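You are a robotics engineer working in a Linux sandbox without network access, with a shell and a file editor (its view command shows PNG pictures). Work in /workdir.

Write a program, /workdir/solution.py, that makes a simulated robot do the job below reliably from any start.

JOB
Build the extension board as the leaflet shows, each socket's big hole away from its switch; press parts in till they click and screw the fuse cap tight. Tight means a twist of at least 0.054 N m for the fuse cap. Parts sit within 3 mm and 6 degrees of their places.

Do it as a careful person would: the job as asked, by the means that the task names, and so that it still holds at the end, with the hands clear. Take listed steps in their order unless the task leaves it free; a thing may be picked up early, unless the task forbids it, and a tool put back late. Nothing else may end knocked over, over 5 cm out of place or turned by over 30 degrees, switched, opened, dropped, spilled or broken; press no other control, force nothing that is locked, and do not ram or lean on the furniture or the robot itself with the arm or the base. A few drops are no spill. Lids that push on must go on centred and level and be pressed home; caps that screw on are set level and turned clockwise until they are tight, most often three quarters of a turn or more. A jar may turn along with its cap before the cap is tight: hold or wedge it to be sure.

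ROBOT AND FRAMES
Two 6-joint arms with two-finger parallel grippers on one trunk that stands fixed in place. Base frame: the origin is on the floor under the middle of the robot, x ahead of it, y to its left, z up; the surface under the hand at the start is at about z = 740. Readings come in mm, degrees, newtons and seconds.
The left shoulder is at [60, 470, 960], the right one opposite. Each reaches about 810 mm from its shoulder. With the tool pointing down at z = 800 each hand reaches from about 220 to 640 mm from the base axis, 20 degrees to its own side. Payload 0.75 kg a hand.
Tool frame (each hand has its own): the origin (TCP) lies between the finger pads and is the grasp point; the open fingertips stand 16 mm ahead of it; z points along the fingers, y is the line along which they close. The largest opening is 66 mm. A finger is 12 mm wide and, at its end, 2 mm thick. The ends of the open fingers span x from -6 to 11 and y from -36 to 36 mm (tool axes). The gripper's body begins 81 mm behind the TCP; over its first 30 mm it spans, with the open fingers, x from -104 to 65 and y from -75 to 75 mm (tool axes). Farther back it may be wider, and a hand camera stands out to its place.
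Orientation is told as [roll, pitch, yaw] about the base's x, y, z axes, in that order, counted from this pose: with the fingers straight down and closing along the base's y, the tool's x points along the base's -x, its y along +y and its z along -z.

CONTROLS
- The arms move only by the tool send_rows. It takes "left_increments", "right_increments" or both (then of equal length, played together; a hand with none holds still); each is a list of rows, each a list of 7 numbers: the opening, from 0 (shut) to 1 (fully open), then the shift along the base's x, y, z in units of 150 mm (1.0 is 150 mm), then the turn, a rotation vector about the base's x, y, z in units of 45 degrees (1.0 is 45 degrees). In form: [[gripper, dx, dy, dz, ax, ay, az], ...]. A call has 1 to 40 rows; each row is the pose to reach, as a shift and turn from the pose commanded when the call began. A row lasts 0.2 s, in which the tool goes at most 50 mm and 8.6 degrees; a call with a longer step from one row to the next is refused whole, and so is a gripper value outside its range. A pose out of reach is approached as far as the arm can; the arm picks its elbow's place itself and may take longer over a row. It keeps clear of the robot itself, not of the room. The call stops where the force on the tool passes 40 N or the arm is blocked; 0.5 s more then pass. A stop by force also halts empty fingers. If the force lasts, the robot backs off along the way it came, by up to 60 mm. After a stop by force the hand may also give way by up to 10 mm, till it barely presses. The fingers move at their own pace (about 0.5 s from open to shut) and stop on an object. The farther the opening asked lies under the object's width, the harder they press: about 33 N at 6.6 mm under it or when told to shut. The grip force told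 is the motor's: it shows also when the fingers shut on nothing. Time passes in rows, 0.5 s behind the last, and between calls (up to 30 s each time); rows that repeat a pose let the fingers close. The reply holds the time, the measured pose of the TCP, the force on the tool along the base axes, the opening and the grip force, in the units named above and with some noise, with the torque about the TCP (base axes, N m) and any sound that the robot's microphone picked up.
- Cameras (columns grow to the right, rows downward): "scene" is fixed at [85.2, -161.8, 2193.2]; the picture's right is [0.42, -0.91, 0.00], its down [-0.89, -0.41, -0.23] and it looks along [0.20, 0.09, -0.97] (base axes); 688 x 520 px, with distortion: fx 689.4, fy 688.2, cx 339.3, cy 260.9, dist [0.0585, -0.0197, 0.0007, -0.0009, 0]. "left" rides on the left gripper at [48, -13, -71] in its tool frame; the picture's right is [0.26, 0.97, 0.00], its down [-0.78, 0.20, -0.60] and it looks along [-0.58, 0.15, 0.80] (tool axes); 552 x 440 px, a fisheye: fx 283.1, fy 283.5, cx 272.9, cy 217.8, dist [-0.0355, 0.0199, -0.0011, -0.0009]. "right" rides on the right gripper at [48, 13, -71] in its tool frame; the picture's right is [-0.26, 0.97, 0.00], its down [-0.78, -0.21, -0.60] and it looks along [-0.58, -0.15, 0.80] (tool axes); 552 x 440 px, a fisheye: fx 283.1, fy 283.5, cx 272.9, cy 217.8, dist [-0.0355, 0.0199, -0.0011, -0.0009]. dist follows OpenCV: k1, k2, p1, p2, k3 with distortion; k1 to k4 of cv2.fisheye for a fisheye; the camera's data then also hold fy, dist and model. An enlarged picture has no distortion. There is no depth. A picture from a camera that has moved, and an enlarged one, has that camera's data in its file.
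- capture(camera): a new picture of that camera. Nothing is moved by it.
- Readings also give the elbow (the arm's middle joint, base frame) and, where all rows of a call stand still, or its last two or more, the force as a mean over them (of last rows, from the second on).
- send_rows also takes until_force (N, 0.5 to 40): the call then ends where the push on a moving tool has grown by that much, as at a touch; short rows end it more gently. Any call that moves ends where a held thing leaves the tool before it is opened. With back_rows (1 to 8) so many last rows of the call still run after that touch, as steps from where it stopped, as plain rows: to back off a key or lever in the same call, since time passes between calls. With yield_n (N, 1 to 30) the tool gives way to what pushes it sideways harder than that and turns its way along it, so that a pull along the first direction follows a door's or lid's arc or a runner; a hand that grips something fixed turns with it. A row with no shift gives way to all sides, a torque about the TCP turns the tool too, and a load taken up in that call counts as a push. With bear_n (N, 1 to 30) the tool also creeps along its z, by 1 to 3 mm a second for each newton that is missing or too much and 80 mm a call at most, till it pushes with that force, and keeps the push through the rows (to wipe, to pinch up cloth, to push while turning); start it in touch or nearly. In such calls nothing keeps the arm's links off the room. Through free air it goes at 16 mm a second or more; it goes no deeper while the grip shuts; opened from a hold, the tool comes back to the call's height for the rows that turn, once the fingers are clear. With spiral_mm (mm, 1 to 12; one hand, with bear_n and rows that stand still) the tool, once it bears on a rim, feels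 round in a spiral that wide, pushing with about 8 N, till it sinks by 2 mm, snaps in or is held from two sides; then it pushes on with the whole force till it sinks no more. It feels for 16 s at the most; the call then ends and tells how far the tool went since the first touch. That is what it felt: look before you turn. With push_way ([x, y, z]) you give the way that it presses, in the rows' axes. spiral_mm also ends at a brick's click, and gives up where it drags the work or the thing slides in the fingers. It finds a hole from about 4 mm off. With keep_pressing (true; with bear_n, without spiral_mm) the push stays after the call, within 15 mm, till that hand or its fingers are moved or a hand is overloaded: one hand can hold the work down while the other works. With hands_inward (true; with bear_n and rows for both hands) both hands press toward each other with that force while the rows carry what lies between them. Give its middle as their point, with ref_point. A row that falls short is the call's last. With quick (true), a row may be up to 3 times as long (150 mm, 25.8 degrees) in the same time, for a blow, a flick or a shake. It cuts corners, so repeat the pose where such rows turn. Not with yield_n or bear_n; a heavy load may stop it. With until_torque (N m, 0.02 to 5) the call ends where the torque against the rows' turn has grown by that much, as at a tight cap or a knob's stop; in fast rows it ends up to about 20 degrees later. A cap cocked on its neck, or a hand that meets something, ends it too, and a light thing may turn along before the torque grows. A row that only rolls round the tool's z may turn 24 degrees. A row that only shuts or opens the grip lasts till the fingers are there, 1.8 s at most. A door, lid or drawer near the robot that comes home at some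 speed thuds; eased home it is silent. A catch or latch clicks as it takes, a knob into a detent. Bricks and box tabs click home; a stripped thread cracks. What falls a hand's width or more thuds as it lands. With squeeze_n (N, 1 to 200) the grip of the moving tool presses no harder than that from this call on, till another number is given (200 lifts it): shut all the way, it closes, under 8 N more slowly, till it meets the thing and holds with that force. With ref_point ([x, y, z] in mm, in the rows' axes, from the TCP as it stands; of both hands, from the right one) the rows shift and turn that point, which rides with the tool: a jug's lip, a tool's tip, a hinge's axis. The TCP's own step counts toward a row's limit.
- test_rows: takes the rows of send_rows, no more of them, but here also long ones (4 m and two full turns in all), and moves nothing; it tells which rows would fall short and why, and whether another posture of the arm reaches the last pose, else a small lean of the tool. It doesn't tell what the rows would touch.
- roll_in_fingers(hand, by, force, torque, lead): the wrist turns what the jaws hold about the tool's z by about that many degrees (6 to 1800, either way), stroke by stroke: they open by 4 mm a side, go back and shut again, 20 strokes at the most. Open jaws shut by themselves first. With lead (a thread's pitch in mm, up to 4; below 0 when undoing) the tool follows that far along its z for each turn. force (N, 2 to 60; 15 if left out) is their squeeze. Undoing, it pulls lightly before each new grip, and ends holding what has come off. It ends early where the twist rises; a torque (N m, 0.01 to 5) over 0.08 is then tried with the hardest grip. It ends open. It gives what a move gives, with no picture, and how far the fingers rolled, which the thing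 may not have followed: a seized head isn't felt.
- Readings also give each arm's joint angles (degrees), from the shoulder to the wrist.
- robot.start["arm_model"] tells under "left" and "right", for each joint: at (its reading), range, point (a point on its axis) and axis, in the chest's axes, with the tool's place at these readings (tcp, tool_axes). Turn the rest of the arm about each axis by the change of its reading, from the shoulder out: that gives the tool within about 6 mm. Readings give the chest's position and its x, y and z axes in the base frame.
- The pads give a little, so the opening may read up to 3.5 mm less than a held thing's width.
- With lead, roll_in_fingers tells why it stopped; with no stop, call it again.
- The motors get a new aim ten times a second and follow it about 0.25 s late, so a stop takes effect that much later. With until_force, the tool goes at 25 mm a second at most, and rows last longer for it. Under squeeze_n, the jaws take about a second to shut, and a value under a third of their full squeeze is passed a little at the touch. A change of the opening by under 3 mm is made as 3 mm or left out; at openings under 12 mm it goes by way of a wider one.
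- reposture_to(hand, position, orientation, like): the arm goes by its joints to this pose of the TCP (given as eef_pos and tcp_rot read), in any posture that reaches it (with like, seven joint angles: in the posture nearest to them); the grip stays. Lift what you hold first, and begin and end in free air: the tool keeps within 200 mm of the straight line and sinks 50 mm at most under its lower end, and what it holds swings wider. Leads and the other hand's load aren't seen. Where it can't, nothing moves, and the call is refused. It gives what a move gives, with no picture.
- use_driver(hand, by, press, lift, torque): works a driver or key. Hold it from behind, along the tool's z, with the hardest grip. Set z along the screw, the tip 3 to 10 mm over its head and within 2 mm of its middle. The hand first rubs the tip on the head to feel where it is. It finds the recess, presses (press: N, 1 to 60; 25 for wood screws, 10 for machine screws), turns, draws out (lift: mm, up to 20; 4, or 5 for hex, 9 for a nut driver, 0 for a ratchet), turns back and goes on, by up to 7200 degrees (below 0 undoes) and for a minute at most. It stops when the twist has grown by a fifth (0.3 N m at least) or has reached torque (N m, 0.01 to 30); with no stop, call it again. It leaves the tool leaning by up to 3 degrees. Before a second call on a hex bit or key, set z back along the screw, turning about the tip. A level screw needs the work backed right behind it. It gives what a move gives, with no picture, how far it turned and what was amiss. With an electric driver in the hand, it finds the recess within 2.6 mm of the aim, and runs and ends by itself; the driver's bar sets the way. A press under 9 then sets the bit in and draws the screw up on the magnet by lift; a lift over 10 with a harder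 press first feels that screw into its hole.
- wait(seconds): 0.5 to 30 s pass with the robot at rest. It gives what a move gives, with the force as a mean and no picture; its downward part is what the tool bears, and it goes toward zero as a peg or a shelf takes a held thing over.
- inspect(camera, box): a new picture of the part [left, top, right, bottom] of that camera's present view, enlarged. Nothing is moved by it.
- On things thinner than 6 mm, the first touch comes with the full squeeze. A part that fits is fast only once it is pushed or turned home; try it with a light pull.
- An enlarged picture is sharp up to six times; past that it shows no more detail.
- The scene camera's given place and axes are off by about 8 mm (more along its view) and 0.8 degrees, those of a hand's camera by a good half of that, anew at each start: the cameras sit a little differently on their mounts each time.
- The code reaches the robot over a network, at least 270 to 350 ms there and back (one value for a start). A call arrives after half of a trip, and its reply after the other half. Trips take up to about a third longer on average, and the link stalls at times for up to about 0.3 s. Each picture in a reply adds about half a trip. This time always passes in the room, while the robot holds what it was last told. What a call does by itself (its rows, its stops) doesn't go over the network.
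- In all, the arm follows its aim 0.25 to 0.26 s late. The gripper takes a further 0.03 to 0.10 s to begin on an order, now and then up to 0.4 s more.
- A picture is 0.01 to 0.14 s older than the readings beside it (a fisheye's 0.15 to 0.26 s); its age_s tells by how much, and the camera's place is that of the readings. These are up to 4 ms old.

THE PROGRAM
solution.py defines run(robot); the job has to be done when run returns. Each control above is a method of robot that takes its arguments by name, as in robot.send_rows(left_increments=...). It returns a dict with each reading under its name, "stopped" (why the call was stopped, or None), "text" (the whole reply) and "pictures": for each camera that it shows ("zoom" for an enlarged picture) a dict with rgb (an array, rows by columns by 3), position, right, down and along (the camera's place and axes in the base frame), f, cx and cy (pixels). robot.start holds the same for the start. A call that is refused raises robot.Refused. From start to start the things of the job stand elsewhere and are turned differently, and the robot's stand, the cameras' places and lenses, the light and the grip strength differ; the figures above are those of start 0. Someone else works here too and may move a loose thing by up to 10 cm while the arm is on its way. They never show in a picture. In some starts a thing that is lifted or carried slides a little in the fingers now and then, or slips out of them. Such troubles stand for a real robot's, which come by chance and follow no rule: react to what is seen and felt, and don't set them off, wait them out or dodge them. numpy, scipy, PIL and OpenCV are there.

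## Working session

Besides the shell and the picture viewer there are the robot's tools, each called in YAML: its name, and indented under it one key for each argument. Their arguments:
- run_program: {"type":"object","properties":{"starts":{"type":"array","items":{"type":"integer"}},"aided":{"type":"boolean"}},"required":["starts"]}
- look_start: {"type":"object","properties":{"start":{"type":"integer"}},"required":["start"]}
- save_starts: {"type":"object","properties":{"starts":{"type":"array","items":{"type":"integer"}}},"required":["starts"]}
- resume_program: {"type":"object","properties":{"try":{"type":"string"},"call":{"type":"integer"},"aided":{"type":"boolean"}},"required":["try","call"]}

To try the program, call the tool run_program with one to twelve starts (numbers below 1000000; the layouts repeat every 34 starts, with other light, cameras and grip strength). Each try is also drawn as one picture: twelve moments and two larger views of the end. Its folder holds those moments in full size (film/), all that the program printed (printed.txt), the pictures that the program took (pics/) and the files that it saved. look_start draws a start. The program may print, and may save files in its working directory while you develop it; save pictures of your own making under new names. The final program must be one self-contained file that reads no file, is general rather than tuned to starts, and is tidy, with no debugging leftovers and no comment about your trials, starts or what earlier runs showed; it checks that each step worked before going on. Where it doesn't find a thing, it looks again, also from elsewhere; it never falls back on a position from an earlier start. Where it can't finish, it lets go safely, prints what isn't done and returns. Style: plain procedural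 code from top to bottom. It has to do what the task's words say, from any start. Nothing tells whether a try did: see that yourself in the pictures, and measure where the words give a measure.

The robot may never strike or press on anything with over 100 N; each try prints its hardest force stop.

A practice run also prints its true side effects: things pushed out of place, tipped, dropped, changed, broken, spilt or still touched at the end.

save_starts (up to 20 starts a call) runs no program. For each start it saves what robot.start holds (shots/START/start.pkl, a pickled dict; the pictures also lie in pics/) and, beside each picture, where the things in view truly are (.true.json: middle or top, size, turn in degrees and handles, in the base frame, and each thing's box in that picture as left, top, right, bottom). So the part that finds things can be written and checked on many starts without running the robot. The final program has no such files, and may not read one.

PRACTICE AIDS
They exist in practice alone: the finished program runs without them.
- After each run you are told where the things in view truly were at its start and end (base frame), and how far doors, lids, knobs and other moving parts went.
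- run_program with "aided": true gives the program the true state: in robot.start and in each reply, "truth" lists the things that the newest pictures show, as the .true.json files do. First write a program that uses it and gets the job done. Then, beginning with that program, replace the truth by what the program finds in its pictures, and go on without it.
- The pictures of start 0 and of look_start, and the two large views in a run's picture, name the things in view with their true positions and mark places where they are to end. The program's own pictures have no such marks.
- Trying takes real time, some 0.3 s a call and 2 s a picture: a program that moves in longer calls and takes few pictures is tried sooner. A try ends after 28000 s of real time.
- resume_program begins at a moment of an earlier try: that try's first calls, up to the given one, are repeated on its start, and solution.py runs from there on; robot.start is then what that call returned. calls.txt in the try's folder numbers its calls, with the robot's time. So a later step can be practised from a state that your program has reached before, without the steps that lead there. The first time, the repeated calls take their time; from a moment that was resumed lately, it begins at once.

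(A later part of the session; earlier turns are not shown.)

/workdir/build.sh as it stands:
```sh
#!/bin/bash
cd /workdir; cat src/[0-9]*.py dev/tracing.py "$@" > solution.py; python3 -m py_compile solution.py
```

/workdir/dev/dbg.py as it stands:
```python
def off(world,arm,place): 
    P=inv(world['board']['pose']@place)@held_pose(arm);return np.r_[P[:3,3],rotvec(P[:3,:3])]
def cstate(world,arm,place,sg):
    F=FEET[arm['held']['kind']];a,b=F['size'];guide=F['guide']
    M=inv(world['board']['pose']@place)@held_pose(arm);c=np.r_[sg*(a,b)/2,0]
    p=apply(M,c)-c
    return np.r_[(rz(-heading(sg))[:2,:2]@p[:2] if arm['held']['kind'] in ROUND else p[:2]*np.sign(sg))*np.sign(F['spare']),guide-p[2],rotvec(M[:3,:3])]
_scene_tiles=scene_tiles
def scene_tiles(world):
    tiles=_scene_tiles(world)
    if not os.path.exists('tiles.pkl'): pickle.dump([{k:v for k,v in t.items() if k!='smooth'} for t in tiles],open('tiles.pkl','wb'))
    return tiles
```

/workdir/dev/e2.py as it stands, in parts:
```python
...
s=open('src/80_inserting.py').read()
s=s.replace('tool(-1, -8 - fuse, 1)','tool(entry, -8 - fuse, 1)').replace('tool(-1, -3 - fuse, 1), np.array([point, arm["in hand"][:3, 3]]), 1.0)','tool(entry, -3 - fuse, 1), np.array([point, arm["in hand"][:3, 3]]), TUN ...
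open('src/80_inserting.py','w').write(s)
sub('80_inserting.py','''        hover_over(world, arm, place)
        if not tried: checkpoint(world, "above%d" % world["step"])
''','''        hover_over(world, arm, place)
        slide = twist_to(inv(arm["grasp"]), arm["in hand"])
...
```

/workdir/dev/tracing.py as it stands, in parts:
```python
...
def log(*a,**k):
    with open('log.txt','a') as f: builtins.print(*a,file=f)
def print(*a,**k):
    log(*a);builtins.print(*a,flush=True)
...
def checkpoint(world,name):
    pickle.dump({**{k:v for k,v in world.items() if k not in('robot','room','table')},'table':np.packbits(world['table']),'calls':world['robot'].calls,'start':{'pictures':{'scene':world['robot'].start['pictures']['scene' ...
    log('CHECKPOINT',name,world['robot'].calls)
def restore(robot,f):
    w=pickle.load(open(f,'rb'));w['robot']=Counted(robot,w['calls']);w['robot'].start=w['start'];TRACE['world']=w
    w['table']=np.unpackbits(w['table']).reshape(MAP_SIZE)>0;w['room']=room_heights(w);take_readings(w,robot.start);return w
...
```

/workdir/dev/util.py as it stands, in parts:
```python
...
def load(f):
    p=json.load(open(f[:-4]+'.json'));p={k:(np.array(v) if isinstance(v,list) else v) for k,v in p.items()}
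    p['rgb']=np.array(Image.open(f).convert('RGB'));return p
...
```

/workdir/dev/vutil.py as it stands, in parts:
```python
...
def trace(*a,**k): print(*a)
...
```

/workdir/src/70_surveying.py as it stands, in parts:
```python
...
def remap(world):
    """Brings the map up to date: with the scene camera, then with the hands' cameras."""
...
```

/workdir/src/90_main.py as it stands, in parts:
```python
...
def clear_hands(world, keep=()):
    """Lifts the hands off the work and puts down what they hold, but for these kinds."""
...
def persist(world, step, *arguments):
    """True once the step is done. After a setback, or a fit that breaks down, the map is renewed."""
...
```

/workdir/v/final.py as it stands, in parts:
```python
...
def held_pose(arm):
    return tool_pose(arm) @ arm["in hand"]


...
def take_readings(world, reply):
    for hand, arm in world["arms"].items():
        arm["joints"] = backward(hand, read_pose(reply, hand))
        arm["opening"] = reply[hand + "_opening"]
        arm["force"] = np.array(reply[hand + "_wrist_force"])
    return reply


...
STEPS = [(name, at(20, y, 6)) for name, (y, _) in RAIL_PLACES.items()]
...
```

```bash
cd /workdir && cat dev/tracing.py dev/lg.py dev/sum.sh; cat src/65_planning.py
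```

```text
import pickle,time,os,sys
from PIL import Image
np.set_printoptions(precision=2,suppress=True,linewidth=220)
TRACE={'n':0,'world':None}
import builtins
def log(*a,**k):
    with open('log.txt','a') as f: builtins.print(*a,file=f)
def print(*a,**k):
    log(*a);builtins.print(*a,flush=True)
def trace(*a,picture=None,fits=()):
    tag=''
    if picture is not None:
        TRACE['n']+=1;tag='#%d'%TRACE['n']
        im=(255*(picture['rgb']/255.)**.7).astype(np.uint8)
        for r in fits:
            if r is None: continue
            px=project(picture,apply(r['pose'],r['edges']['points']))[0]
            for (u,v),m in zip(px,r['matched']):
                cv2.circle(im,(int(round(u)),int(round(v))),1,(0,255,0) if m>.5 else (255,0,255),-1)
        Image.fromarray(im).save('o%03d.jpg'%TRACE['n'],quality=88)
        pickle.dump({'jpg':cv2.imencode('.jpg',picture['rgb'],[1,96])[1],**{k:v for k,v in picture.items() if k not in('rgb','smooth')},
           'fits':[r and r['pose'] for r in fits],'tag':a[:2],'arms':{h:{k:v for k,v in arm.items() if k!='lens'} for h,arm in TRACE['world']['arms'].items()},
           'things':TRACE['world']['things']},open('p%03d.pkl'%TRACE['n'],'wb'))
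    log('[%d]'%TRACE['world']['robot'].calls,*[str(x).replace('np.float64','') for x in a],tag,flush=True)
KNOWN=('time_s','eef_pos','tcp_rot','wrist_force','mean force','moment','opening','gripper_force','joint angles','elbow','chest position','chest axes','stops so far')
class Counted:
    def __init__(s,robot,calls=0): s.r=robot;s.calls=calls;s.start=robot.start;s.Refused=robot.Refused;s.last=robot.start
    def __getattr__(s,name):
        def f(**k):
            r=getattr(s.r,name)(**k);s.calls+=1;s.last=r
            extra=[l for l in r['text'].split('\n') if l.split(':')[0].replace('left_','').replace('right_','') not in KNOWN and 'joints allow' not in l and name!='inspect']
            if extra: log('[%d] ROBOT'%s.calls,name,' | '.join(extra)[:400])
            return r
        return f
def checkpoint(world,name):
    pickle.dump({**{k:v for k,v in world.items() if k not in('robot','room','table')},'table':np.packbits(world['table']),'calls':world['robot'].calls,'start':{'pictures':{'scene':world['robot'].start['pictures']['scene']}}},open('ck_%s.pkl'%name,'wb'))
    log('CHECKPOINT',name,world['robot'].calls)
def restore(robot,f):
    w=pickle.load(open(f,'rb'));w['robot']=Counted(robot,w['calls']);w['robot'].start=w['start'];TRACE['world']=w
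    w['table']=np.unpackbits(w['table']).reshape(MAP_SIZE)>0;w['room']=room_heights(w);take_readings(w,robot.start);return w
TUNE={}
import sys,re
run,step=sys.argv[1],sys.argv[2]
skip=int(sys.argv[3]) if len(sys.argv)>3 else 0;n=int(sys.argv[4]) if len(sys.argv)>4 else 60
pat=sys.argv[5] if len(sys.argv)>5 else '.'
t=open('runs/%s/log.txt'%run).read()
t=t.split('===== %s '%step)[1].split('=====')[0] if step!='-' else t.split('=====')[0]
L=[l for l in t.split('\n') if not re.search('CHECKPOINT|corners',l) and re.search(pat,l)]
for l in L[skip:skip+n]:
    l=re.sub(r'-?\d+\.\d\d+',lambda m:'%.1f'%float(m.group()) if abs(float(m.group()))>1 else ('%.2f'%float(m.group())).replace('0.','.'),l)
    l=re.sub(r'\s+',' ',l.replace('array','').replace(',','').replace('(','').replace(')','')).replace('[ ','[').replace(' ]',']')
    print(l[:150])
print(len(L),'lines')
for d in runs/$1_*; do echo "$d $(grep -E 'TRIES' $d/log.txt | sed -E 's/.*TRIES (live |neutral |earth )?(....?).* ([0-9]) *$/\2\3/' | tr '\n' ' ')"; done
# ---------------------------------------------------------------- choosing grasps
# A part that no hand can take straight to its place is put down on the way, as often as it takes.

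# Ways to hold each kind: the part's axis along which the fingers close, the width, the point between
# the pads, how low and how far to the side of it a fingertip may go, the most tilt, and a cost.
CLOSINGS = {"x": rz(90), "y": np.eye(3), "z": rx(90)}
GRIPS = {
    **{name: [("y", 7.7, (x, 0, z), 5, 99, 45, abs(x) / 25 + (z > 11) * 2)
              for x in (0, -26, 26, -52, 52) for z in (11, 16)]
       + [("z", 15.3, (x, 0, 7.7), 2.5, 99, 30, 0) for x in (-40, 40, -66, 66)] for name in RAIL_PLACES},
    "surge guard": [("y", 40, (0, 0, 11), 3.5, 9, 110, 0), ("x", 24, (0, 0, 11), 3.5, 17, 110, 0)],
    "frame": [("y", 20.5, (-4, -6.75, 8.5), 6, 99, 10, 0), ("y", 59.5, (-4, -26.25, 8.5), 3.5, 99, 35, 3.5)]
    + [("x", 15, (x, 16, 8.5), 6, 99, 35, 2) for x in (-30, 22)],
    "charger": [("y", 45, (0, 0, 24), 4.5, 8, 180, 0), ("x", 22, (0, 0, 24), 4.5, 19, 180, 0.5),
                ("z", 28, (0, 0, 14), 99, 6, 135, 2)],
    "socket": [("y", 45, (0, 0, 24), 4.5, 19, 180, 0), ("x", 44, (0, 0, 24), 4.5, 19, 180, 0)],
    "switch": [("y", 30, (0, 0, 24), 4.5, 8, 180, 0), ("x", 22, (0, 0, 24), 4.5, 12, 180, 0),
               ("z", 29, (0, 0, 14.5), 99, 6, 135, 2)],
    "holder": [("y", 19.6, (0, 0, 24), 4.5, 7, 120, 0), ("z", 36, (0, 0, 18), 99, 5, 135, 3)],
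    "lamp": [("y", 14, (0, 0, 24.5), 5, 4.7, 180, 0), ("z", 30, (0, 0, 15), 99, 4, 135, 3)],
    "cover": [("y", 56.8, (-4, -27.6, 8), 5, 99, 35, 0), ("y", 15.1, (-4, -6.75, 8), 4.5, 99, 20, 1)]
    + [("x", 6.6, (x, 14, 8), 5, 99, 35, 3) for x in (-30, 22)],
    "fuse": [("y", 6, (0, 0, 26), 7, 1.8, 110, 0)],
    "cap": [("y", 22.3, (0, 0, 14), 7, 9, 180, 0)],
}

# How far the tool should lean on a round part that is put in, with the camera higher and lower, and the cost of
# leaning farther: the camera has to see the part's foot, and the wrist has to turn the cap about its axis.
LEANS = {"holder": (-16, 16, 12), "lamp": (-16, 16, 12), "fuse": (-11, 41, 12), "cap": (-1, 1, np.inf)}


def grasps_of(kind):
    """Poses of the tool in the part's frame, with each one's width and cost."""
    poses, widths, costs = [], [], []
    for line, width, point, low, side, most, cost in GRIPS[kind]:
        for tilt in np.arange(-most, most + 1, 5):
            for flip in (0, 180) if line != "z" or abs(tilt) >= 45 or kind in RAIL_PLACES else ():
                R = ry(tilt) @ rz(flip) @ DOWN
                T = pose(R, -R @ (0 if kind == "cap" else 2.0, 0, 9))
                tips = apply(T, TIP_POINTS[TIP_POINTS[:, 2] > 7])
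                way = -np.sign(tilt) * (20 < abs(tilt) < 160)
                high = 99 if line == "z" else bounds(kind)[1][2] - point[2] - 1.5
                lift = max(-low - tips[:, 2].min(), 0) if abs(tilt) < 115 else min(high - tips[:, 2].max(), 0)
                T = shifted(T, (-way * max((way * tips[:, 0]).max() - side, 0), 0, lift))
                poses.append(pose(CLOSINGS[line], point) @ T)
                widths.append(width)
                costs.append(cost)
    return {"poses": np.array(poses), "widths": np.array(widths), "costs": np.array(costs)}


GRASPS = {kind: grasps_of(kind) for kind in GRIPS}


def equivalents(kind, T):
    """The poses of a part that can't be told from this one."""
    if kind in ROUND and abs(T[2, 2]) > 0.7:
        return T @ pose(rz(np.arange(0, 360, 15)))
    if kind in ROUND:
        return pose(rz(heading(T[:3, 2])) @ ry(np.arccos(T[2, 2]) / DEG), T[:3, 3])[None]
    return T @ pose(rz([0] if kind in ("socket", "frame", "cover") else [0, 180]))


def tool_costs(arm, maps, tools, openings, inserting=False):
    """The cost of coming down to each of these poses of the tool; infinite where the hand can't."""
    costs = np.full(len(tools), np.inf)
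    index = np.flatnonzero(tools[:, 2, 2] < -np.cos(58 * DEG))
    q = joints_for(arm, tools[index])
    index, q = index[leeway(q) > 2], q[leeway(q) > 2]
    above = joints_for(arm, raised(tools[index], HOVER))
    room = np.minimum(leeway(q), leeway(above))
    fine = (room > 2) & (np.abs(above - q).max(1) < 30)
    index, q, room = index[fine], q[fine], room[fine]
    tilt = np.arccos(np.minimum(-tools[index, 2, 2], 1)) / DEG
    costs[index] = (tilt / 35) ** 2 + np.maximum(1 - room / 12, 0) ** 2 * 3 + np.maximum(1 - q[:, 4] / 35, 0) * 4
    if inserting:
        eye = apply(tools[index], arm["camera"][None, :3, 3])[:, 0] - tools[index, :3, 3]
        costs[index] += np.maximum(0.65 - eye[:, 2] / np.linalg.norm(eye, axis=1), 0) * 12
        costs[index] += np.maximum(tilt - 35, 0) / 4
    for opening in np.unique(openings):
        some = index[openings[index] == opening]
        points = np.vstack([opened(ROOT_POINTS, opening), BODY_POINTS])
        tips = clearances(maps[:2], tools[some], opened(TIP_POINTS, opening))
        body = clearances(maps[1:], tools[some], points)
        close = tools[some, 0, 3] < 360
        costs[some[close][near_stand(arm, q[openings[index] == opening][close], points)]] = np.inf
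        costs[some] += np.where((tips[0] < 1) | (body[0] < 4), np.inf,
                                1.5 * (tips[1] < 1) + 3 * np.clip(1 - body[1] / 15, 0, 1))
    return costs


def options(world, maps, kind, poses, spare, inserting=False):
    """For each of these poses, the cost of each grasp of each hand, and the equivalent pose that has it."""
    variants = [equivalents(kind, T) for T in poses]
    ends = np.cumsum([len(group) for group in variants])[:-1]
    tools = (np.vstack(variants)[:, None] @ GRASPS[kind]["poses"]).reshape(-1, 4, 4)
    openings = np.minimum(GRASPS[kind]["widths"] + 2 * spare, FULL_OPENING)
    costs = [tool_costs(arm, maps, tools, np.resize(openings, len(tools)), inserting) for arm in world["arms"].values()]
    groups = np.split(np.hstack([cost.reshape(-1, len(openings)) for cost in costs]), ends)
    return (np.array([group.min(0) for group in groups]),
            [group[cost.argmin(0)] for group, cost in zip(variants, groups)])


def usual_rests(kind):
    return [resting(kind, rest) for rest in RESTS[kind][:2 if kind in ("switch", "charger", "holder", "lamp") else 1]]


def stopovers(world, maps, kind, count, rests):
    """Free poses on the table at which a part could be put down, in these ways of resting."""
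    rng, rests = np.random.default_rng(world["moves"]), np.array(rests)
    spots = rng.uniform((230, -350, TABLE), (620, 480, TABLE), (40000, 3))
    spots[::2] = rng.uniform((230, -130, TABLE), (480, 130, TABLE), (20000, 3))
    poses = pose(rz(rng.uniform(0, 360, len(spots))), spots)
    poses = poses @ rests[rng.integers(len(rests), size=len(spots))]
    blocked = np.where((maps[2] > TABLE + 1) | ~world["table"], 1e4, 0).astype(np.float32)
    poses = poses[clearances([blocked], poses, apply(np.eye(4), [middle(kind)]))[0] > 0]
    return poses[clearances([blocked], poses, body_points(kind, 16))[0] > 0][:count]


def plan_move(world, thing, goal):
    """The next move of a part on its way to the goal; None if there is no way."""
    kind, maps = thing["kind"], relief(world, [thing])
    grasps = GRASPS[kind]
    extra = np.tile(grasps["costs"], 2)
    (start,), (starts,) = options(world, maps, kind, [thing["pose"]], 5)
    (end,), (ends,) = options(world, maps, kind, [goal], 2.5, inserting=True)
    lean = np.tile(heading(-grasps["poses"][:, 2, [2, 0]]), 2)
    least, most, penalty = LEANS.get(kind, (0, 0, 0))
    end = end + np.where((least <= lean) & (lean <= most), 0, penalty)
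    for arm, costs, seats in zip(world["arms"].values(), end.reshape(2, -1), ends.reshape(2, -1, 1, 1, 4, 4)):
        room = leeway(joints_for(arm, seats @ tilted_poses(kind) @ grasps["poses"][:, None, None])).min(2)
        costs += np.clip(10 - room.max(1), 0, 12) + (room < 6).mean(1) * 2
    total, target, final = start + end + extra + 20 * (kind in ROUND and thing.get("propped", 0)), ends, True
    if total.min() > 5:
        rests = usual_rests(kind)
        if min(rest_error(kind, rest, thing["pose"]) for rest in rests) > 0.7 and not thing.get("block"):
            rests = [resting(kind, rest) for rest in RESTS[kind]]
        poses = stopovers(world, maps, kind, 150 if kind in ROUND else 400, rests)
        costs, variants = options(world, maps, kind, poses, 5) if len(poses) else (np.zeros((0, len(end))), [])
        rest_of_way = (costs + end + extra).min(1)
        for _ in range(3):
            if len(poses) and (costs + start + rest_of_way[:, None]).min() > 8:
                onward = (costs + extra + rest_of_way[:, None]).min(0) + 4
                rest_of_way = np.minimum(rest_of_way, (costs + onward).min(1))
        detours = costs + start + extra + rest_of_way[:, None] + 3.5
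        if len(poses) and detours.min() < total.min():
            best = detours.min(1).argmin()
            total, target, final = detours[best], variants[best], False
    best = total.argmin()
    if not np.isfinite(total[best]):
        return None
    hand, number = divmod(best, len(grasps["poses"]))
    return {"thing": thing, "arm": world["arms"][HANDS[hand]], "grasp": grasps["poses"][number], "final": final,
            "width": grasps["widths"][number], "opening": min(grasps["widths"][number] + 10, FULL_OPENING),
            "from": starts[best], "to": target[best], "cost": total[best]}


def by_its_side(move):
    return move["thing"]["kind"] in RAIL_PLACES and abs(move["grasp"][2, 1]) > 0.7


def plan_haul(world, thing):
    """A move that only brings a part nearer, or None. The fingers may come askew: it turns as they shut."""
    kind, T, maps = thing["kind"], thing["pose"], relief(world)
    square = (equivalents(kind, T)[:, None] @ GRASPS[kind]["poses"]).reshape(-1, 4, 4)
    widths, extra = (np.resize(GRASPS[kind][key], len(square)) for key in ("widths", "costs"))
    most_yaw = np.where(np.abs(square[:, :3, 1] @ T[:3, 2]) > 0.5, 9, 45) if kind in ROUND else 27
    tips, move = pose(p=apply(square, [(2, 0, 14)])[:, 0]), {"cost": np.inf}
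    for roll, yaw, spare in itertools.product((0, 10, -10, 20, -20, 30, -30), range(-45, 46, 9), (3, 6, 10)):
        askew = abs(roll) / 6 + np.where(abs(yaw) > most_yaw, np.inf, 2.5 * abs(yaw) / most_yaw) + spare / 10
        if askew.min() > move["cost"]:
            continue
        rolled = Rotation.from_rotvec(np.cross(square[:, :3, 1], UP) * roll * DEG).as_matrix()
        tools, swing = tips @ pose(rolled) @ inv(tips) @ square, tips @ pose(rz(yaw)) @ inv(tips)
        openings = np.minimum(widths / np.cos(roll * DEG) / np.cos(yaw * DEG) + 2 * spare, FULL_OPENING)
        lowest = apply(tools, TIP_POINTS)[..., 2].min(1) - np.abs(tools[:, 2, 1]) * openings / 2
        tools = raised(tools, np.clip(TABLE + 1.5 - lowest, 0, 3.5 if kind in ROUND else 5))
        for arm in world["arms"].values():
            costs = tool_costs(arm, maps, swing @ tools, openings) + extra / 2 + askew
            best = costs.argmin()
            if costs[best] < move["cost"]:
                move = {"thing": thing, "arm": arm, "grasp": inv(T) @ tools[best], "from": swing[best] @ T,
                        "final": False, "width": widths[best], "opening": openings[best], "cost": costs[best]}
    if np.isfinite(move["cost"]) and by_its_side(move):
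        return {**move, "to": T}
    maps = relief(finished(world), [thing])
    as_it_lies = [shifted(T, -np.r_[centre_of(thing)[:2], TABLE])]
    rests = usual_rests(kind) if thing.get("block") or thing.get("propped") else as_it_lies
    spots = stopovers(world, maps, kind, 300, rests)
    if not np.isfinite(move["cost"]) or not len(spots):
        return None
    costs = tool_costs(move["arm"], maps, raised(spots, 2) @ move["grasp"], np.full(len(spots), move["width"] + 14))
    costs += options(world, maps, kind, spots, 5)[0].min(1)
    return {**move, "to": spots[costs.argmin()]} if np.isfinite(costs.min()) else None


def plan_hand_over(world, giver):
    """The other hand's move to take a rail in mid air. Both hands lean outward, at right angles to each other."""
    thing, maps = giver["held"], relief(world)
    taker, grasps = next(arm for arm in world["arms"].values() if arm is not giver), GRASPS[thing["kind"]]
    apart = np.abs(grasps["poses"][:, 0, 3] - inv(giver["in hand"])[0, 3])
    fine = np.flatnonzero((apart > 75) & (grasps["poses"][:, 2, 2] < -0.93))
    poses = np.array([at(x, y, TABLE + 150, yaw) @ pose(rx(roll)) for x, y, yaw, roll in itertools.product(
        (300, 360, 420), (-60, 0, 60), range(0, 360, 20), (45, -45))])
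    costs = grasps["costs"][fine]
    for arm, holds in ((giver, inv(giver["in hand"])[None]), (taker, grasps["poses"][fine])):
        tools = (poses[:, None] @ holds).reshape(-1, 4, 4)
        cost = sum(tool_costs(arm, maps, tools @ pose(p=-back * UP), np.full(len(tools), 40))
                   for back in (0, HANDS_APART))
        costs = costs + (cost + 10 * tools[:, 1, 2] * np.sign(SHOULDERS[arm["hand"]][1])).reshape(len(poses), -1)
    if not np.isfinite(costs.min()):
        raise Setback(f"the hands can't pass the {thing['kind']} on")
    best, number = np.unravel_index(costs.argmin(), costs.shape)
    return {"thing": thing, "arm": taker, "grasp": grasps["poses"][fine[number]], "final": False,
            "width": grasps["widths"][fine[number]], "from": poses[best], "cost": costs.min()}


def next_move(world, things, goal=None):
    """The best move of any of these parts: on its way to the goal if that can be, else nearer; or None."""
    plans = [lambda room, thing: plan_move(room, thing, goal)] * (goal is not None) + [plan_haul]
    world["moves"] += 1
    for plan, room in itertools.product(plans, (world, {**world, "margins": TIGHT_MARGINS})):
        moves = list(filter(None, (plan(room, thing) for thing in things)))
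        if moves:
            return min(moves, key=lambda move: move["cost"])
    return None


def finished(world, before="fuse"):
    """The world with the board built up to the parts of one kind."""
    last = max(number for number, (kind, _) in enumerate(STEPS) if kind == before)
    built = [{"kind": kind, "pose": world["board"]["pose"] @ place, "state": "seated"} for kind, place in STEPS[:last]]
    return {**world, "things": world["things"] + built}
```

```bash
cd /workdir && python3 dev/lg.py 065_start48 0 0 60; ls runs/065_start48 | head -40; sed -n 105,140p runs/065_start48/calls.txt | cut -c1-150
```

```text
live rail 
[89] plan live rail left False 4.6 7.7 28 [231.4 430.7 740.] [315.5 46.9 740.] tilts [27 27] 
[93] look live rail .68 [1.3 -4.8 .55 -.07 0.7 .18] #28
[95] at grasp [3.0 .09 -.35 -.14 -.37 -.04] [-2.7 -1.4 3.2] 
[96] shut 6.8 7.7 [4.5 .19 -.99 -.11 -.67 -.02] [-0.6 1.1 8.4] 
[98] in hand live rail [.37 .54 .48] [.42 -.63 -1.2 -.69 .61 -.01] #29
[101] in hand live rail [.17 .57 .54] [.48 -.61 -1.3 -.81 .84 -.38] #30
[103] put down [-.48 -1.9 .21 -.33 -.09 -.53] [-3.9 3.4 4.6] 
[106] plan live rail left True 1.0 7.7 18 [315.5 46.9 740.] [416.9 95.7 746.] tilts [0 0] 
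[109] look live rail .74 [-1.6 -.59 .37 -.09 .01 -.75] #31
[111] at grasp [-.09 .44 .75 .12 -.09 .05] [0.4 -0.8 1.8] 
[112] shut 6.8 7.7 [.52 .72 .08 .21 -0.2 -.04] [-1.1 2.9 6.2] 
[114] in hand live rail [.55 .75 .71] [.07 -.45 -1.2 -.27 -.46 .17] #32
[114] aside [0 80 10] 2.6 
[115] ROBOT send_rows stopped in row 10 left hand: the held thing left the tool; the commanded pose is now the measured one
Setback: the live rail has slipped out of the fingers.
[129] found {'live rail': 1} ['live rail' [397. 80.] .68] #33
[133] look live rail 0.6 [-1.1 -5.1 1.2 1.1 -.38 1.9] #34
[135] round live rail [.89 .87 .86 .85 .85 .85 .83 .83] #35
[137] look live rail .81 [-53.7 36.2 6.8 -6.7 9.4 3.2] #36
Setback: no hand can get at the live rail.
[148] look live rail .81 [37.3 -22.8 -10.1 1.9 1.2 -.43] #37
Setback: no hand can get at the live rail.
[159] look live rail .78 [2.7 -1.5 1.0 1.5 -.49 -.34] #38
Setback: no hand can get at the live rail.
[170] look live rail .79 [-0.9 0.3 -.83 -1.1 -.22 .15] #39
Setback: no hand can get at the live rail.
[181] look live rail 0.8 [.42 -.33 .26 .29 0.5 .01] #40
Setback: no hand can get at the live rail.
[192] look live rail .81 [-.61 0.7 -.57 -.39 .12 .08] #41
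Setback: no hand can get at the live rail.
[203] look live rail .81 [.13 -.03 -.51 -1.3 .02 .27] #42
Setback: no hand can get at the live rail.
Not done: live rail neutral rail earth rail surge guard frame charger socket socket socket socket switch switch switch switch holder lamp cover fuse c
34 lines
calls.txt
ck_cal.pkl
film
film.png
log.txt
o001.jpg
o002.jpg
o003.jpg
o004.jpg
o005.jpg
o006.jpg
o007.jpg
o008.jpg
o009.jpg
o010.jpg
o011.jpg
o012.jpg
o013.jpg
o014.jpg
o015.jpg
o016.jpg
o017.jpg
o018.jpg
o019.jpg
o020.jpg
o021.jpg
o022.jpg
o023.jpg
o024.jpg
o025.jpg
o026.jpg
o027.jpg
o028.jpg
o029.jpg
o030.jpg
o031.jpg
o032.jpg
o033.jpg
o034.jpg
o035.jpg
105 322.9 s send_rows
106 325.2 s send_rows
107 327.6 s send_rows
108 328.0 s inspect
109 328.5 s inspect
110 338.3 s send_rows
111 340.6 s send_rows
112 342.2 s send_rows
113 344.5 s send_rows
114 344.8 s inspect
115 349.3 s send_rows
116 351.5 s send_rows
117 352.6 s reposture_to
118 357.9 s send_rows
119 358.3 s inspect
120 358.8 s inspect
121 359.3 s inspect
122 359.9 s inspect
123 360.4 s inspect
124 360.9 s inspect
125 361.5 s inspect
126 362.0 s inspect
127 380.4 s send_rows
128 380.7 s inspect
129 381.3 s inspect
130 394.8 s send_rows
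131 400.4 s send_rows
132 400.8 s inspect
133 401.3 s inspect
134 415.3 s send_rows
135 415.7 s inspect
136 448.2 s send_rows
137 448.5 s inspect
138 474.5 s send_rows
139 474.8 s inspect
140 475.4 s inspect
```

```bash
cd /workdir && python3 dev/lg.py 065_start51 18 0 60; grep CHECKPOINT runs/065_start51/log.txt | tail -3; cat src/85_screwing.py
```

```text
cap 
[866] plan cap left True 0.0 22.3 32 [329.9 12.4 740.] [473.4 287.4 797.8] tilts [0 0] 
[868] look cap .84 [-3.3 -.74 -.27 -.02 .05 -.89] #222
[870] at grasp [-.47 2.2 -.75 .34 -.03 0.] [-1.9 3.4 1.2] 
[871] shut 20.4 22.3 [-.14 2.0 -.87 .24 -.14 .01] [-0.1 -0.2 6.4] 
[873] in hand cap [0.4 .82 .67] [-0.4 -0.3 -.54 .68 .26 -.18] #223
[875] in hand cap [.77 .71 .67] [-0.4 -0.3 -.54 .68 .26 -.18] #224
[875] board .81 [-.07 -0.1 .26 .12 .11 -.03] #225
[877] in hand cap [0.6 .52 .63] [-.74 .06 1.0 1.1 5.3 -.25] #226
[877] board .82 [.17 .26 .23 -.13 .08 -.34] #227
[880] above [1. 0.] [-.76 -.74 -16.6 .23 10. -.09] 
[882] dipped [-.18 -0.4 1.6 0.4 9.9 -0.] [0.8 -0.4 2.3] 
[883] stage [3.2 -1.2 2.5 .28 10.2 .09] [0.5 -0.6 2.1] 
[884] stage [3.2 -1.9 3.2 .14 5.1 .01] [6. -3.6 -2.7] 
[885] stage [3.1 -2. 2.6 .55 .53 .02] [6.1 -2.7 -0.1] 
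[886] stage [.83 -.72 2.5 .46 .03 .23] [-3.7 1.8 -1.4] 
[889] in hand cap [.74 .65 .59] [-.74 .06 1.0 1.1 5.3 -.25] #228
[889] board .83 [.06 -.57 -.43 .02 -.02 .24] #229
[889] in? 6.1 [-.97 .91 6.0 .54 .01 -0.1] 
[889] TRIES cap 1 
[891] stroke 88.0 153.1 [1.3 -.37 .71] [0.1 .15 -.03] [1.5 -1.7 1.2] 20.7 
[899] board .88 [0.2 .65 -.31 -.07 .02 0.1] #230
[899] seat cap [.25 .28] [[-.15 .03 -.19 -0.6 .79 .11] [1.2 2.1 7.7 8.8 13.5 -3.0]] #231
Setback: the cap isn't at its place.
[912] look cap .27 [-1.4 .44 -.29 -5.9 -4.2 8.1] #232
[912] found {'cap': 1} ['cap' [235. 565.] .74] #233
[914] look cap .26 [-2.4 -5.7 -0.1 -0.1 .09 .66] #234
[914] found {'cap': 1} ['cap' [246. 516.] .71] #235
[916] look cap .28 [-1.6 1.9 -.06 -.01 -.19 .33] #236
[916] found {'cap': 1} ['cap' [222. 101.] .75] #237
[918] look cap .32 [-16.7 -2.6 0. .03 .03 -11.4] #238
[918] found {'cap': 1} ['cap' [195. 532.] .66] #239
[920] look cap .18 [22.2 3.4 .59 .01 -.01 .29] #240
[922] found {'cap': 1} ['cap' [434. 270.] .64] #241
[924] look cap .38 [1.2 5.8 .26 -.05 .05 1.9] #242
[924] found {'cap': 1} ['cap' [441. 155.] .61] #243
[926] look cap .46 [16.8 -4.6 .23 .02 .01 -1.1] #244
[926] found {'cap': 1} ['cap' [455. 132.] 0.8] #245
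[928] look cap .33 [-1.4 -1.4 0.1 -.02 -.15 1.3] #246
[928] found {'cap': 1} ['cap' [438. 200.] .62] #247
[930] look cap .29 [1.2 1.5 0.1 -.03 .29 1.1] #248
[932] round cap [.74 0.7 .68 .67 .63 .63 .61 0.6] #249
[934] look cap .78 [1.4 .45 -1.4 -3.0 4.8 .39] #250
[934] plan cap left False 10.4 22.3 32 [527.9 283.6 805.5] [413.4 109.0 740.] tilts [50 40] 
[936] look cap .29 [9.6 16.3 1.2 8.2 -2.0 -2.5] #251
Setback: the cap isn't where it was.
[947] look cap .76 [-.15 -0.2 -2.7 -11.6 -.37 -.01] #252
[947] plan cap left False 10.7 22.3 32 [527.8 283.4 802.8] [329.2 138.7 740.] tilts [50 40] 
[949] look cap .69 [-.64 0.4 -.13 5.3 -5.7 .42] #253
[952] at grasp [-.35 .12 .54 .19 -.21 .08] [-2.6 1.6 3.3] 
[953] shut 0.0 22.3 [2.2 1.9 1.4 -.22 -.52 0.4] [-2.1 0.8 1.4] 
Setback: the fingers haven't shut on the cap.
[966] look cap 0.8 [.81 -4.6 -1.7 2.9 .15 .02] #254
[966] plan cap left False 10.8 22.3 32 [528.6 278.8 801.1] [436.9 61.6 751.2] tilts [0 0] 
[968] look cap .63 [5.4 .62 -4.2 .06 12.2 -2.0] #255
[970] at grasp [-1.7 .28 -.61 .38 .26 -.09] [-1. 1.1 2.5] 
[971] shut 20.7 22.3 [-1.8 -.57 -0.9 -.32 .19 -.14] [1.7 0.3 5.8] 
[972] ROBOT send_rows stopped in row 6 left hand: the held thing left the tool; the commanded pose is now the measured one
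Setback: the cap has slipped out of the fingers.
[983] found {'cap': 1} ['cap' [222. 535.] .73] #256
93 lines
CHECKPOINT above17 852
CHECKPOINT done17 866
CHECKPOINT above18 875
# ---------------------------------------------------------------- screwing the cap on
# The wrist turns it stroke by stroke with a light grip, which slips before the thread could strip.

PITCH, TWIST, CAP_GRIP = 2.0, 0.08, 23.0


def clear_turn(world, arm, q):
    """The widest range of the last joint in which the hand's body keeps clear of everything."""
    angles = np.arange(-156.0, 157, 4)
    path = np.c_[np.tile(q[:5], (len(angles), 1)), angles]
    gaps = clearances(relief(world)[2:], true_pose(arm, path), BODY_POINTS)[0]
    blocked = np.r_[-1, np.flatnonzero((gaps < 5) | near_stand(arm, path, BODY_POINTS)), len(angles)]
    widest = np.diff(blocked).argmax()
    if np.diff(blocked)[widest] < 10:
        raise Setback("the hand has no room to turn the cap")
    return angles[blocked[widest] + 1], angles[blocked[widest + 1] - 1]


def turn_cap(world, arm, last):
    """One clockwise stroke up to this angle of the last joint; True if the growing twist ended it."""
    set_grip(world, arm, 0, squeeze_n=10)
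    angles = np.arange(0, last - arm["target"][5], 8)[1:]
    if not len(angles):
        return False
    path = joints_for(arm, raised(true_pose(arm, arm["target"]), -PITCH * angles / 360))
    path[:, 5] += angles
    reply = follow(world, arm, path, pressing=True, until_torque=TWIST)
    trace("stroke", angles[-1], arm["joints"][5], twist_to(true_pose(arm, path[-1]), tool_pose(arm))[:3], reply[arm["hand"] + "_moment"], arm["force"], arm["opening"])
    return "torque" in (reply["stopped"] or "")


def screw_tight(world, cap):
    """Goes on till the cap is right down and has twice stopped the wrist."""
    def grip_pose(R):
        return pose(R, apply(cap["pose"], (0, 0, cap["height"] + CAP_GRIP)))

    def upright(arm):
        return np.r_[joints_for(arm, raised(grip_pose(DOWN), 30))[:5], 0]

    arm, stops = min(world["arms"].values(), key=lambda arm: (leeway(upright(arm)) < 2, is_parked(arm))), 0
    park(world, but=arm)
    for _ in range(12):
        q = upright(arm)
        q[5], last = clear_turn(world, arm, joints_for(arm, grip_pose(DOWN)))
        arm["grip"] = 40
        travel(world, arm, q)
        look_at_seat(world, arm, cap)
        if stops >= 2 and cap["height"] < 1.5:
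            return
        T = grip_pose(true_pose(arm, q)[:3, :3])
        arrive(world, arm, raised(T, 8), np.array([(0, 0, 9)]), 0.8)
        glide(world, arm, T, 3)
        stops = stops + 1 if turn_cap(world, arm, last) else 0
        set_grip(world, arm, 40)
        rise(world, arm, 30)
    raise Setback("the cap doesn't get tight")
```

```bash
cd /workdir && cat > dev/r_res.py <<'EOF'
def run(robot):
    d,ck,p,calls,step=RESUME
    world=restore(robot,'/workdir/runs/%s/ck_%s.pkl'%(d,ck))
    P=pickle.load(open('/workdir/runs/%s/p%03d.pkl'%(d,p),'rb'))
    world['things']=P['things'];world['board']=next(t for t in P['things'] if t['kind']=='shell')
    for h,a in world['arms'].items(): a.update(P['arms'][h])
    world['robot'].calls=calls
    take_readings(world,robot.start)
    for a in world['arms'].values():
        if a['held']:
            t=a['held'];t['pose'],t['state'],a['held']=held_pose(a),'dropped',None
        a.update(aim=a['joints'],target=a['joints'],way=np.zeros(6),unsure=True)
    PREP(world)
    t0=time.time();clear_hands(world);remap(world);log('remap took',time.time()-t0)
    for number,(kind,place) in list(enumerate(STEPS))[step:LAST+1]:
        world['step']=number;trace('=====',number,kind)
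        if not persist(world,fit_part,kind,place): print('not done',kind);break
        checkpoint(world,'done%d'%number)
    persist(world,withdraw)
EOF
cat > dev/which.py <<'EOF'
RESUME=('065_start48','cal',32,115,0);LAST=0
def PREP(world): pass
EOF
./build.sh dev/dbg.py dev/r_res.py dev/which.py && cat src/55_moving.py
```

```text
# ---------------------------------------------------------------- moving

PARKED = {hand: backward(hand, pose(rz(-side * 97) @ DOWN, (30, side * 235, 1010)))
          for hand, side in zip(HANDS, (1, -1))}
ASIDE = {hand: backward(hand, pose(rz(side * 20) @ DOWN, (330, side * 520, 1050)))
         for hand, side in zip(HANDS, (1, -1))}
HOVER, HANDS_APART = 50.0, 80.0
MOST_BIAS = np.array([0.5, 0.6, 0.9, 1.0, 1.0, 1.0])


def follow(world, arm, path, extra=0.0, pressing=False, **options):
    """Takes the joints through a path, leading each by its friction; extra is added to the aims."""
    aims = []
    for q in path:
        arm["way"] = np.clip(arm["way"] + (q - arm["target"]) / 0.1, -1, 1)
        arm["target"] = q
        aims.append(q + lag(q, arm["way"]) + arm["bias"])
    reply = play(world, arm, np.array(aims) + extra, **options)
    if arm["held"] and (arm["opening"] < arm["held width"] / 2 or "left the tool" in reply["text"]):
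        thing = arm["held"]
        thing["pose"], thing["state"], arm["held"] = held_pose(arm), "dropped", None
        raise Setback(f"the {thing['kind']} has slipped out of the fingers")
    if (reply["stopped"] or "out of reach" in reply["text"]) and not pressing:
        raise Setback(f"the {arm['hand']} arm was stopped: {reply['stopped'] or 'out of reach'}")
    return reply


def take_bearings(world, arm):
    """After a stop the commanded pose is only roughly known. This settles it; the hand must be in free air."""
    if arm["unsure"]:
        with contextlib.suppress(world["robot"].Refused):
            reposture(world, arm, np.clip(arm["joints"] + lag(arm["joints"], 0), LOWEST, HIGHEST))


def resample(arm, corners, step, ease=0):
    """Joint angles along a path with corners, about so many mm apart, the first and last steps shorter."""
    lengths = [0]
    for a, b in zip(corners, corners[1:]):
        tips = apply(true_pose(arm, np.linspace(a, b, 9)), np.zeros((1, 3)))[:, 0]
        turned = max(norm(twist_to(true_pose(arm, a), true_pose(arm, b))[3:]), 0.7 * np.abs(b - a).max())
        lengths.append(lengths[-1] + max(np.linalg.norm(np.diff(tips, axis=0), axis=1).sum(), 6 * turned, 0.01))
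    count = int(np.ceil(lengths[-1] / step)) + ease
    speeds = np.minimum(np.minimum(np.arange(count) + 1, count - np.arange(count)), ease + 1)
    stations = np.cumsum(speeds) / speeds.sum() * lengths[-1]
    return np.stack([np.interp(stations, lengths, column) for column in np.array(corners).T], 1)


def drawn_in(arm, q, up, inward):
    T = shifted(true_pose(arm, q), UP * up - rz(q[0])[:, 0] * inward)
    wanted = joints_for(arm, T)
    wanted[3:] = q[3:] + np.clip(wrap(wanted[3:] - q[3:]), -20, 20)
    return np.clip(wanted, LOWEST + 2, HIGHEST - 2)


def travel(world, arm, goal):
    """Goes to joint angles by the lowest way round that keeps well clear of everything."""
    take_bearings(world, arm)
    maps, points, start = relief(world), hand_points(arm), arm["target"]
    routes = []
    for up, inward in ((0, 0), (30, 0), (70, 20), (120, 50), (90, 120), (170, 140), (150, 230)):
        corners = [start, drawn_in(arm, start, up, inward), drawn_in(arm, goal, up, inward), goal]
        if inward > 40:
            corners[1:-1] = [drawn_in(arm, start, 40, 10), *corners[1:-1], drawn_in(arm, goal, 40, 10)]
        gaps = clearances(maps, true_pose(arm, resample(arm, corners, 8)), points)
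        routes.append((np.sum(gaps[2] < 20) + 20 * np.sum(gaps[1] < 8), len(routes), corners))
        if routes[-1][0] == 0:
            break
    arm["bias"] = np.zeros(6)
    return follow(world, arm, resample(arm, min(routes)[2], 40, ease=2))


def straight(arm, T, step):
    """Joint angles along the straight line to a pose, with short steps at both ends."""
    start = true_pose(arm, arm["target"])
    twist = twist_to(start, T)
    count = int(np.ceil(max(norm(twist[:3]), 6 * norm(twist[3:])) / step)) + 2
    shares = (1 - np.cos(np.arange(1, count + 1) / count * np.pi)) / 2
    return np.clip(joints_for(arm, np.array([nudged(start, twist * share) for share in shares])), LOWEST, HIGHEST)


def glide(world, arm, T, step=10.0, **options):
    return follow(world, arm, straight(arm, T, step), **options)


def relax(world, arm):
    """Aims where the joints are, so that the hand no longer strains against what it touches."""
    arm["target"], arm["way"] = arm["joints"], np.zeros(6)
    follow(world, arm, [arm["target"]], pressing=True)


def rise(world, arm, height=HOVER):
    T = raised(true_pose(arm, arm["target"]), height)
    if glide(world, arm, T, pressing=True)["stopped"]:
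        glide(world, arm, T)
    take_bearings(world, arm)


def miss(arm, T, points):
    """How far these points of the tool lie to the side of where they would be at T."""
    return np.linalg.norm((apply(tool_pose(arm), points) - apply(T, points))[:, :2], axis=1).max()


def arrive(world, arm, T, points, tolerance):
    """Comes down onto a pose, each joint moving as it will in the descent, and learns what is amiss."""
    q = joints_for(arm, T)
    run_up = joints_for(arm, raised(T, 8)) - q
    run_up = np.where(run_up < 0, -1, 1) * np.maximum(np.abs(run_up), 0.4)
    for _ in range(5):
        follow(world, arm, q + run_up * np.array([1, 1, 1, 0.75, 0.5, 0.3, 0.15, 0.05, 0])[:, None])
        if miss(arm, T, points) < tolerance and abs(tool_pose(arm)[2, 3] - T[2, 3]) < 2 * tolerance:
            return True
        arm["bias"] = np.clip(arm["bias"] + 0.8 * (q - arm["joints"]), -MOST_BIAS, MOST_BIAS)
        tolerance *= 1.15
    return False


def sink(world, arm, T, point):
    """Goes straight down till a point of the tool is as low as at T or is held up, and learns what is amiss."""
    for share in (0.75, 1, 1):
        aimed = true_pose(arm, arm["target"])
        left, allowed = (apply(P, point)[2] - apply(T, point)[2] for P in (tool_pose(arm), raised(aimed, 2.5)))
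        step = min(left * share, allowed)
        if step < 0.6:
            break
        follow(world, arm, np.linspace(arm["target"], joints_for(arm, raised(aimed, -step)), int(step / 2) + 2)[1:])
    q = joints_for(arm, T)
    arm["bias"], arm["target"] = arm["bias"] + arm["target"] - q, q


def set_grip(world, arm, opening, **options):
    arm["grip"] = float(np.clip(opening, 0, FULL_OPENING))
    return follow(world, arm, [arm["target"]] * 3, **options)


def is_parked(arm):
    return norm(arm["target"] - PARKED[arm["hand"]]) < 10


def park(world, but=None):
    for hand, arm in world["arms"].items():
        if arm is not but and not is_parked(arm):
            travel(world, arm, PARKED[hand])


ATTITUDES = np.array([rz(way) @ ry(tilt) @ rz(roll - way) @ DOWN for tilt in (0, 15, 30, 45, 60)
                      for way in range(0, 360 if tilt else 1, 20) for roll in range(0, 360, 20)])


def viewpoints(arm, maps, target, distance):
    """Joint angles from which the hand's camera sees a point past the fingers, and each one's line of sight."""
    eye = arm["camera"][:3, 3]
    sight = (np.array([0, 0, 90]) - eye) / norm((0, 0, 90) - eye)
    poses = pose(ATTITUDES, target - ATTITUDES @ (eye + sight * distance))
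    q = joints_for(arm, poses)
    fine = np.flatnonzero((leeway(q) > 4) & (poses[:, 0, 3] - WRIST * poses[:, 0, 2] > 150))
    fine = fine[clearances(maps[2:], poses[fine], hand_points(arm))[0] > 25]
    return q[fine], ATTITUDES[fine] @ sight


def share_in_sight(arm, tools, points):
    """For each pose of the tool, the share of these points that neither fingers nor held part hide from its camera."""
    lens = {"f": 100, "centre": np.array([130, 90]), "pose": arm["camera"]}
    hiding = [(solid(finger_faces(arm["opening"])), np.eye(4))]
    hiding += [(MODELS[arm["held"]["kind"]], arm["in hand"])] if arm["held"] else []
    free = np.pad(draw(lens, hiding, (0, 0, 260, 180))[1] == 0, 1)
    pixels = np.clip(project(lens, apply(inv(tools), points))[0] + 1, 0, (261, 181)).astype(int)
    return free[pixels[..., 1], pixels[..., 0]].mean(1)


def bring_camera(world, points, distance, sights=(-UP,)):
    """Brings an empty hand to where it sees these points, about along one of these lines; None if none can."""
    maps, choices = relief(world), []
    for arm in [arm for arm in world["arms"].values() if not arm["held"]]:
        for far in (distance, distance + 70):
            q, lines = viewpoints(arm, maps, np.mean(points, 0), far)
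            costs = np.arccos(np.minimum((lines @ np.transpose(sights)).max(1), 1)) / DEG + (far - distance) / 4
            costs += 12 * is_parked(arm) - 60 * share_in_sight(arm, true_pose(arm, q), points)
            choices += [(costs.min(), arm, q[costs.argmin()])] if len(q) else []
    if not choices:
        return None
    _, arm, q = min(choices, key=lambda choice: choice[0])
    park(world, but=arm)
    travel(world, arm, q)
    return arm
```

resume_program:
  try: "065_start48"
  call: 115

```text
start 48: the program ran to its end; ended at 1418 s after 235 calls; force stops 0; side effects: none; picture: runs/066_start48/film.png
truly, at the start (base frame, mm): board shell middle [446.0, 128.0, 757.0], turned -89.0 degrees; earth rail middle [359.0, 372.0, 748.0], turned 93.0 degrees; neutral rail middle [314.0, 468.0, 748.0], turned -85.0 degrees; live rail middle [242.0, 437.0, 748.0], turned -98.0 degrees; surge guard middle [246.0, -164.0, 748.0], turned -166.0 degrees; grid frame middle [516.0, 466.0, 746.0], turned -82.0 degrees; socket module middle [299.0, 190.0, 754.0], turned -82.0 degrees; switch module middle [589.0, -25.0, 751.0], turned -96.0 degrees; socket module middle [613.0, 175.0, 754.0], turned 93.0 degrees; switch module middle [304.0, -170.0, 751.0], turned -177.0 degrees; socket module middle [344.0, -258.0, 754.0], turned -167.0 degrees; switch module middle [254.0, -242.0, 751.0], turned 5.0 degrees; socket module middle [253.0, -33.0, 754.0], turned -150.0 degrees; switch module middle [346.0, -96.0, 751.0], turned -15.0 degrees; charging module middle [286.0, 76.0, 751.0], turned -173.0 degrees; pilot lamp middle [414.0, 387.0, 747.0], turned -94.0 degrees
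truly, at the end (base frame, mm): board shell middle [448.0, 128.0, 757.0], turned -89.0 degrees; earth rail middle [359.0, 372.0, 748.0], turned 93.0 degrees; neutral rail middle [314.0, 468.0, 748.0], turned -85.0 degrees; live rail middle [462.0, 116.0, 758.0], turned 110.0 degrees; surge guard middle [246.0, -164.0, 748.0], turned -166.0 degrees; grid frame middle [516.0, 466.0, 746.0], turned -82.0 degrees; socket module middle [299.0, 190.0, 754.0], turned -82.0 degrees; switch module middle [629.0, -81.0, 751.0], turned -118.0 degrees; socket module middle [613.0, 175.0, 754.0], turned 93.0 degrees; switch module middle [304.0, -170.0, 751.0], turned -177.0 degrees; socket module middle [344.0, -258.0, 754.0], turned -167.0 degrees; switch module middle [254.0, -242.0, 751.0], turned 5.0 degrees; socket module middle [253.0, -33.0, 754.0], turned -150.0 degrees; switch module middle [346.0, -96.0, 751.0], turned -15.0 degrees; charging module middle [286.0, 76.0, 751.0], turned -173.0 degrees; pilot lamp middle [414.0, 387.0, 747.0], turned -94.0 degrees
Setback: the live rail has slipped out of the fingers.
Setback: the live rail isn't where it was.
Setback: the fingers haven't shut on the live rail.
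Setback: the live rail isn't where it was.
Setback: the fingers haven't shut on the live rail.
Setback: the fingers haven't shut on the live rail.
Setback: no live rail is to be found.
Setback: no live rail is to be found.
not done live rail
```

```bash
cd /workdir && python3 dev/lg.py 066_start48 - 0 60;python3 dev/lg.py 066_start48 0 0 80; ls runs/066_start48/*.jpg
```

```text
[129] found {'live rail': 1} ['live rail' [397. 80.] .66] #1
[133] look live rail .54 [-.39 -5.7 -.15 0.7 -.76 1.9] #2
[135] round live rail [.91 .89 .86 .85 .84 .84 .82 .81] #3
[137] look live rail .79 [7.4 -1.2 -3.2 -7.5 7.5 2.8] #4
remap took 151.1
[137] 
6 lines
live rail 
[137] plan live rail left False 0.7 15.3 27 [414. 51.8 782.8] [414. 51.8 782.8] tilts [9 9] 
[140] look live rail .91 [-41.8 24.2 7.2 2.2 .36 -0.5] #5
[140] plan live rail left False 0.6 15.3 27 [372.2 76.0 790.] [372.2 76.0 790.] tilts [3 3] 
[142] look live rail .78 [30.1 -17.6 -9.8 3.3 .81 -.34] #6
[142] plan live rail left False 1.0 15.3 35 [402.2 58.4 780.2] [402.2 58.4 780.2] tilts [3 3] 
[144] look live rail .76 [1.6 -1.1 -1.3 1.0 -.02 -.15] #7
[146] at grasp [.64 .46 .21 -.07 -.09 0.1] [0.5 -0.3 2.1] 
[147] shut 14.6 15.3 [1.1 .95 -.17 .02 -.13 -0.] [0.8 -0.3 6.1] 
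[148] ROBOT send_rows stopped in row 7 left hand: the held thing left the tool; the commanded pose is now the measured one
Setback: the live rail has slipped out of the fingers.
[167] round live rail [.63 .58 .52 0.5 0.5 .49 .47 .47] #8
[169] look live rail .63 [.87 16.6 -1.6 1.4 -5.2 2.1] #9
[171] look live rail .71 [-21.9 92.7 -13.6 4.5 -6.5 2.4] #10
[171] plan live rail left False 0.8 15.3 27 [447.4 152.5 772.3] [447.4 152.5 772.3] tilts [14 14] 
[175] look live rail .51 [14.6 -42.0 -4.0 7.3 -3. 1.4] #11
Setback: the live rail isn't where it was.
[187] look live rail .73 [17.2 -47.0 -4.4 .94 2.6 .74] #12
[187] plan live rail left False 0.6 15.3 27 [464.6 105.5 767.8] [464.6 105.5 767.8] tilts [7 7] 
[189] look live rail .73 [-1.8 4.8 -3.3 2.5 -2.5 .04] #13
[193] at grasp [.05 -.21 1.1 .08 .23 -.19] [0.1 0. 2.1] 
[194] shut 8.1 15.3 [1.6 .13 1.0 .02 -0.2 -.28] [0.3 -1.2 7.6] 
Setback: the fingers haven't shut on the live rail.
[207] look live rail .78 [.39 4.3 -1.3 .63 -.91 .31] #14
[207] plan live rail left False 0.7 15.3 27 [465.0 109.8 766.5] [465.0 109.8 766.5] tilts [8 8] 
[210] look live rail .58 [-.45 -2.0 -2.6 2.8 1.0 .18] #15
Setback: the live rail isn't where it was.
[222] look live rail .68 [-3.9 10.0 -1.5 -.49 3.6 -.18] #16
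[222] plan live rail left False 0.6 15.3 27 [461.1 119.7 765.] [461.1 119.7 765.] tilts [5 5] 
[224] look live rail .79 [-.49 -.16 -3.0 .91 .18 .13] #17
[227] at grasp [.58 .55 1.5 -.19 -.05 .02] [0.9 -0.9 1.5] 
[228] shut 10.5 15.3 [0.7 1.1 1.1 -.06 -.11 .02] [0. -1.2 5.] 
Setback: the fingers haven't shut on the live rail.
[241] look live rail .63 [-.07 1.0 -2.5 2.3 -3.5 0.6] #18
[241] plan live rail left False 0.7 15.3 27 [461.1 120.8 762.5] [461.1 120.8 762.5] tilts [13 13] 
[244] look live rail .69 [3.1 -11.1 -2.0 -0.4 .44 -.44] #19
[246] at grasp [-.13 -.52 -0.1 -.22 -.19 -.26] [0.7 -0.4 2.] 
[247] shut 11.1 15.3 [-.13 -.72 -.59 -.22 -0.2 -.07] [0.2 -1.2 5.9] 
Setback: the fingers haven't shut on the live rail.
[260] look live rail .57 [1.8 -9.8 -1.7 -2.1 3.5 .23] #20
[265] round live rail [.65 .56 .52 .49 .48 .48 .47 .46] #21
[267] look live rail .65 [2.8 1.2 0.7 1.6 -1.9 -.25] #22
[269] look live rail .42 [-.79 1.8 -.61 -1.2 1.2 -1.1] #23
Setback: no live rail is to be found.
[310] look live rail .59 [1.9 -10.4 -1.3 -1.6 3.7 .32] #24
[315] round live rail [.51 .48 .48 .46 .46 .46 .46 .46] #25
[317] look live rail .38 [-.72 3.5 .23 1. .56 -.63] #26
[319] look live rail .43 [-1.5 5. .69 .14 -1.4 -.84] #27
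Setback: no live rail is to be found.
not done live rail
50 lines
runs/066_start48/o001.jpg
runs/066_start48/o002.jpg
runs/066_start48/o003.jpg
runs/066_start48/o004.jpg
runs/066_start48/o005.jpg
runs/066_start48/o006.jpg
runs/066_start48/o007.jpg
runs/066_start48/o008.jpg
runs/066_start48/o009.jpg
runs/066_start48/o010.jpg
runs/066_start48/o011.jpg
runs/066_start48/o012.jpg
runs/066_start48/o013.jpg
runs/066_start48/o014.jpg
runs/066_start48/o015.jpg
runs/066_start48/o016.jpg
runs/066_start48/o017.jpg
runs/066_start48/o018.jpg
runs/066_start48/o019.jpg
runs/066_start48/o020.jpg
runs/066_start48/o021.jpg
runs/066_start48/o022.jpg
runs/066_start48/o023.jpg
runs/066_start48/o024.jpg
runs/066_start48/o025.jpg
runs/066_start48/o026.jpg
runs/066_start48/o027.jpg
```

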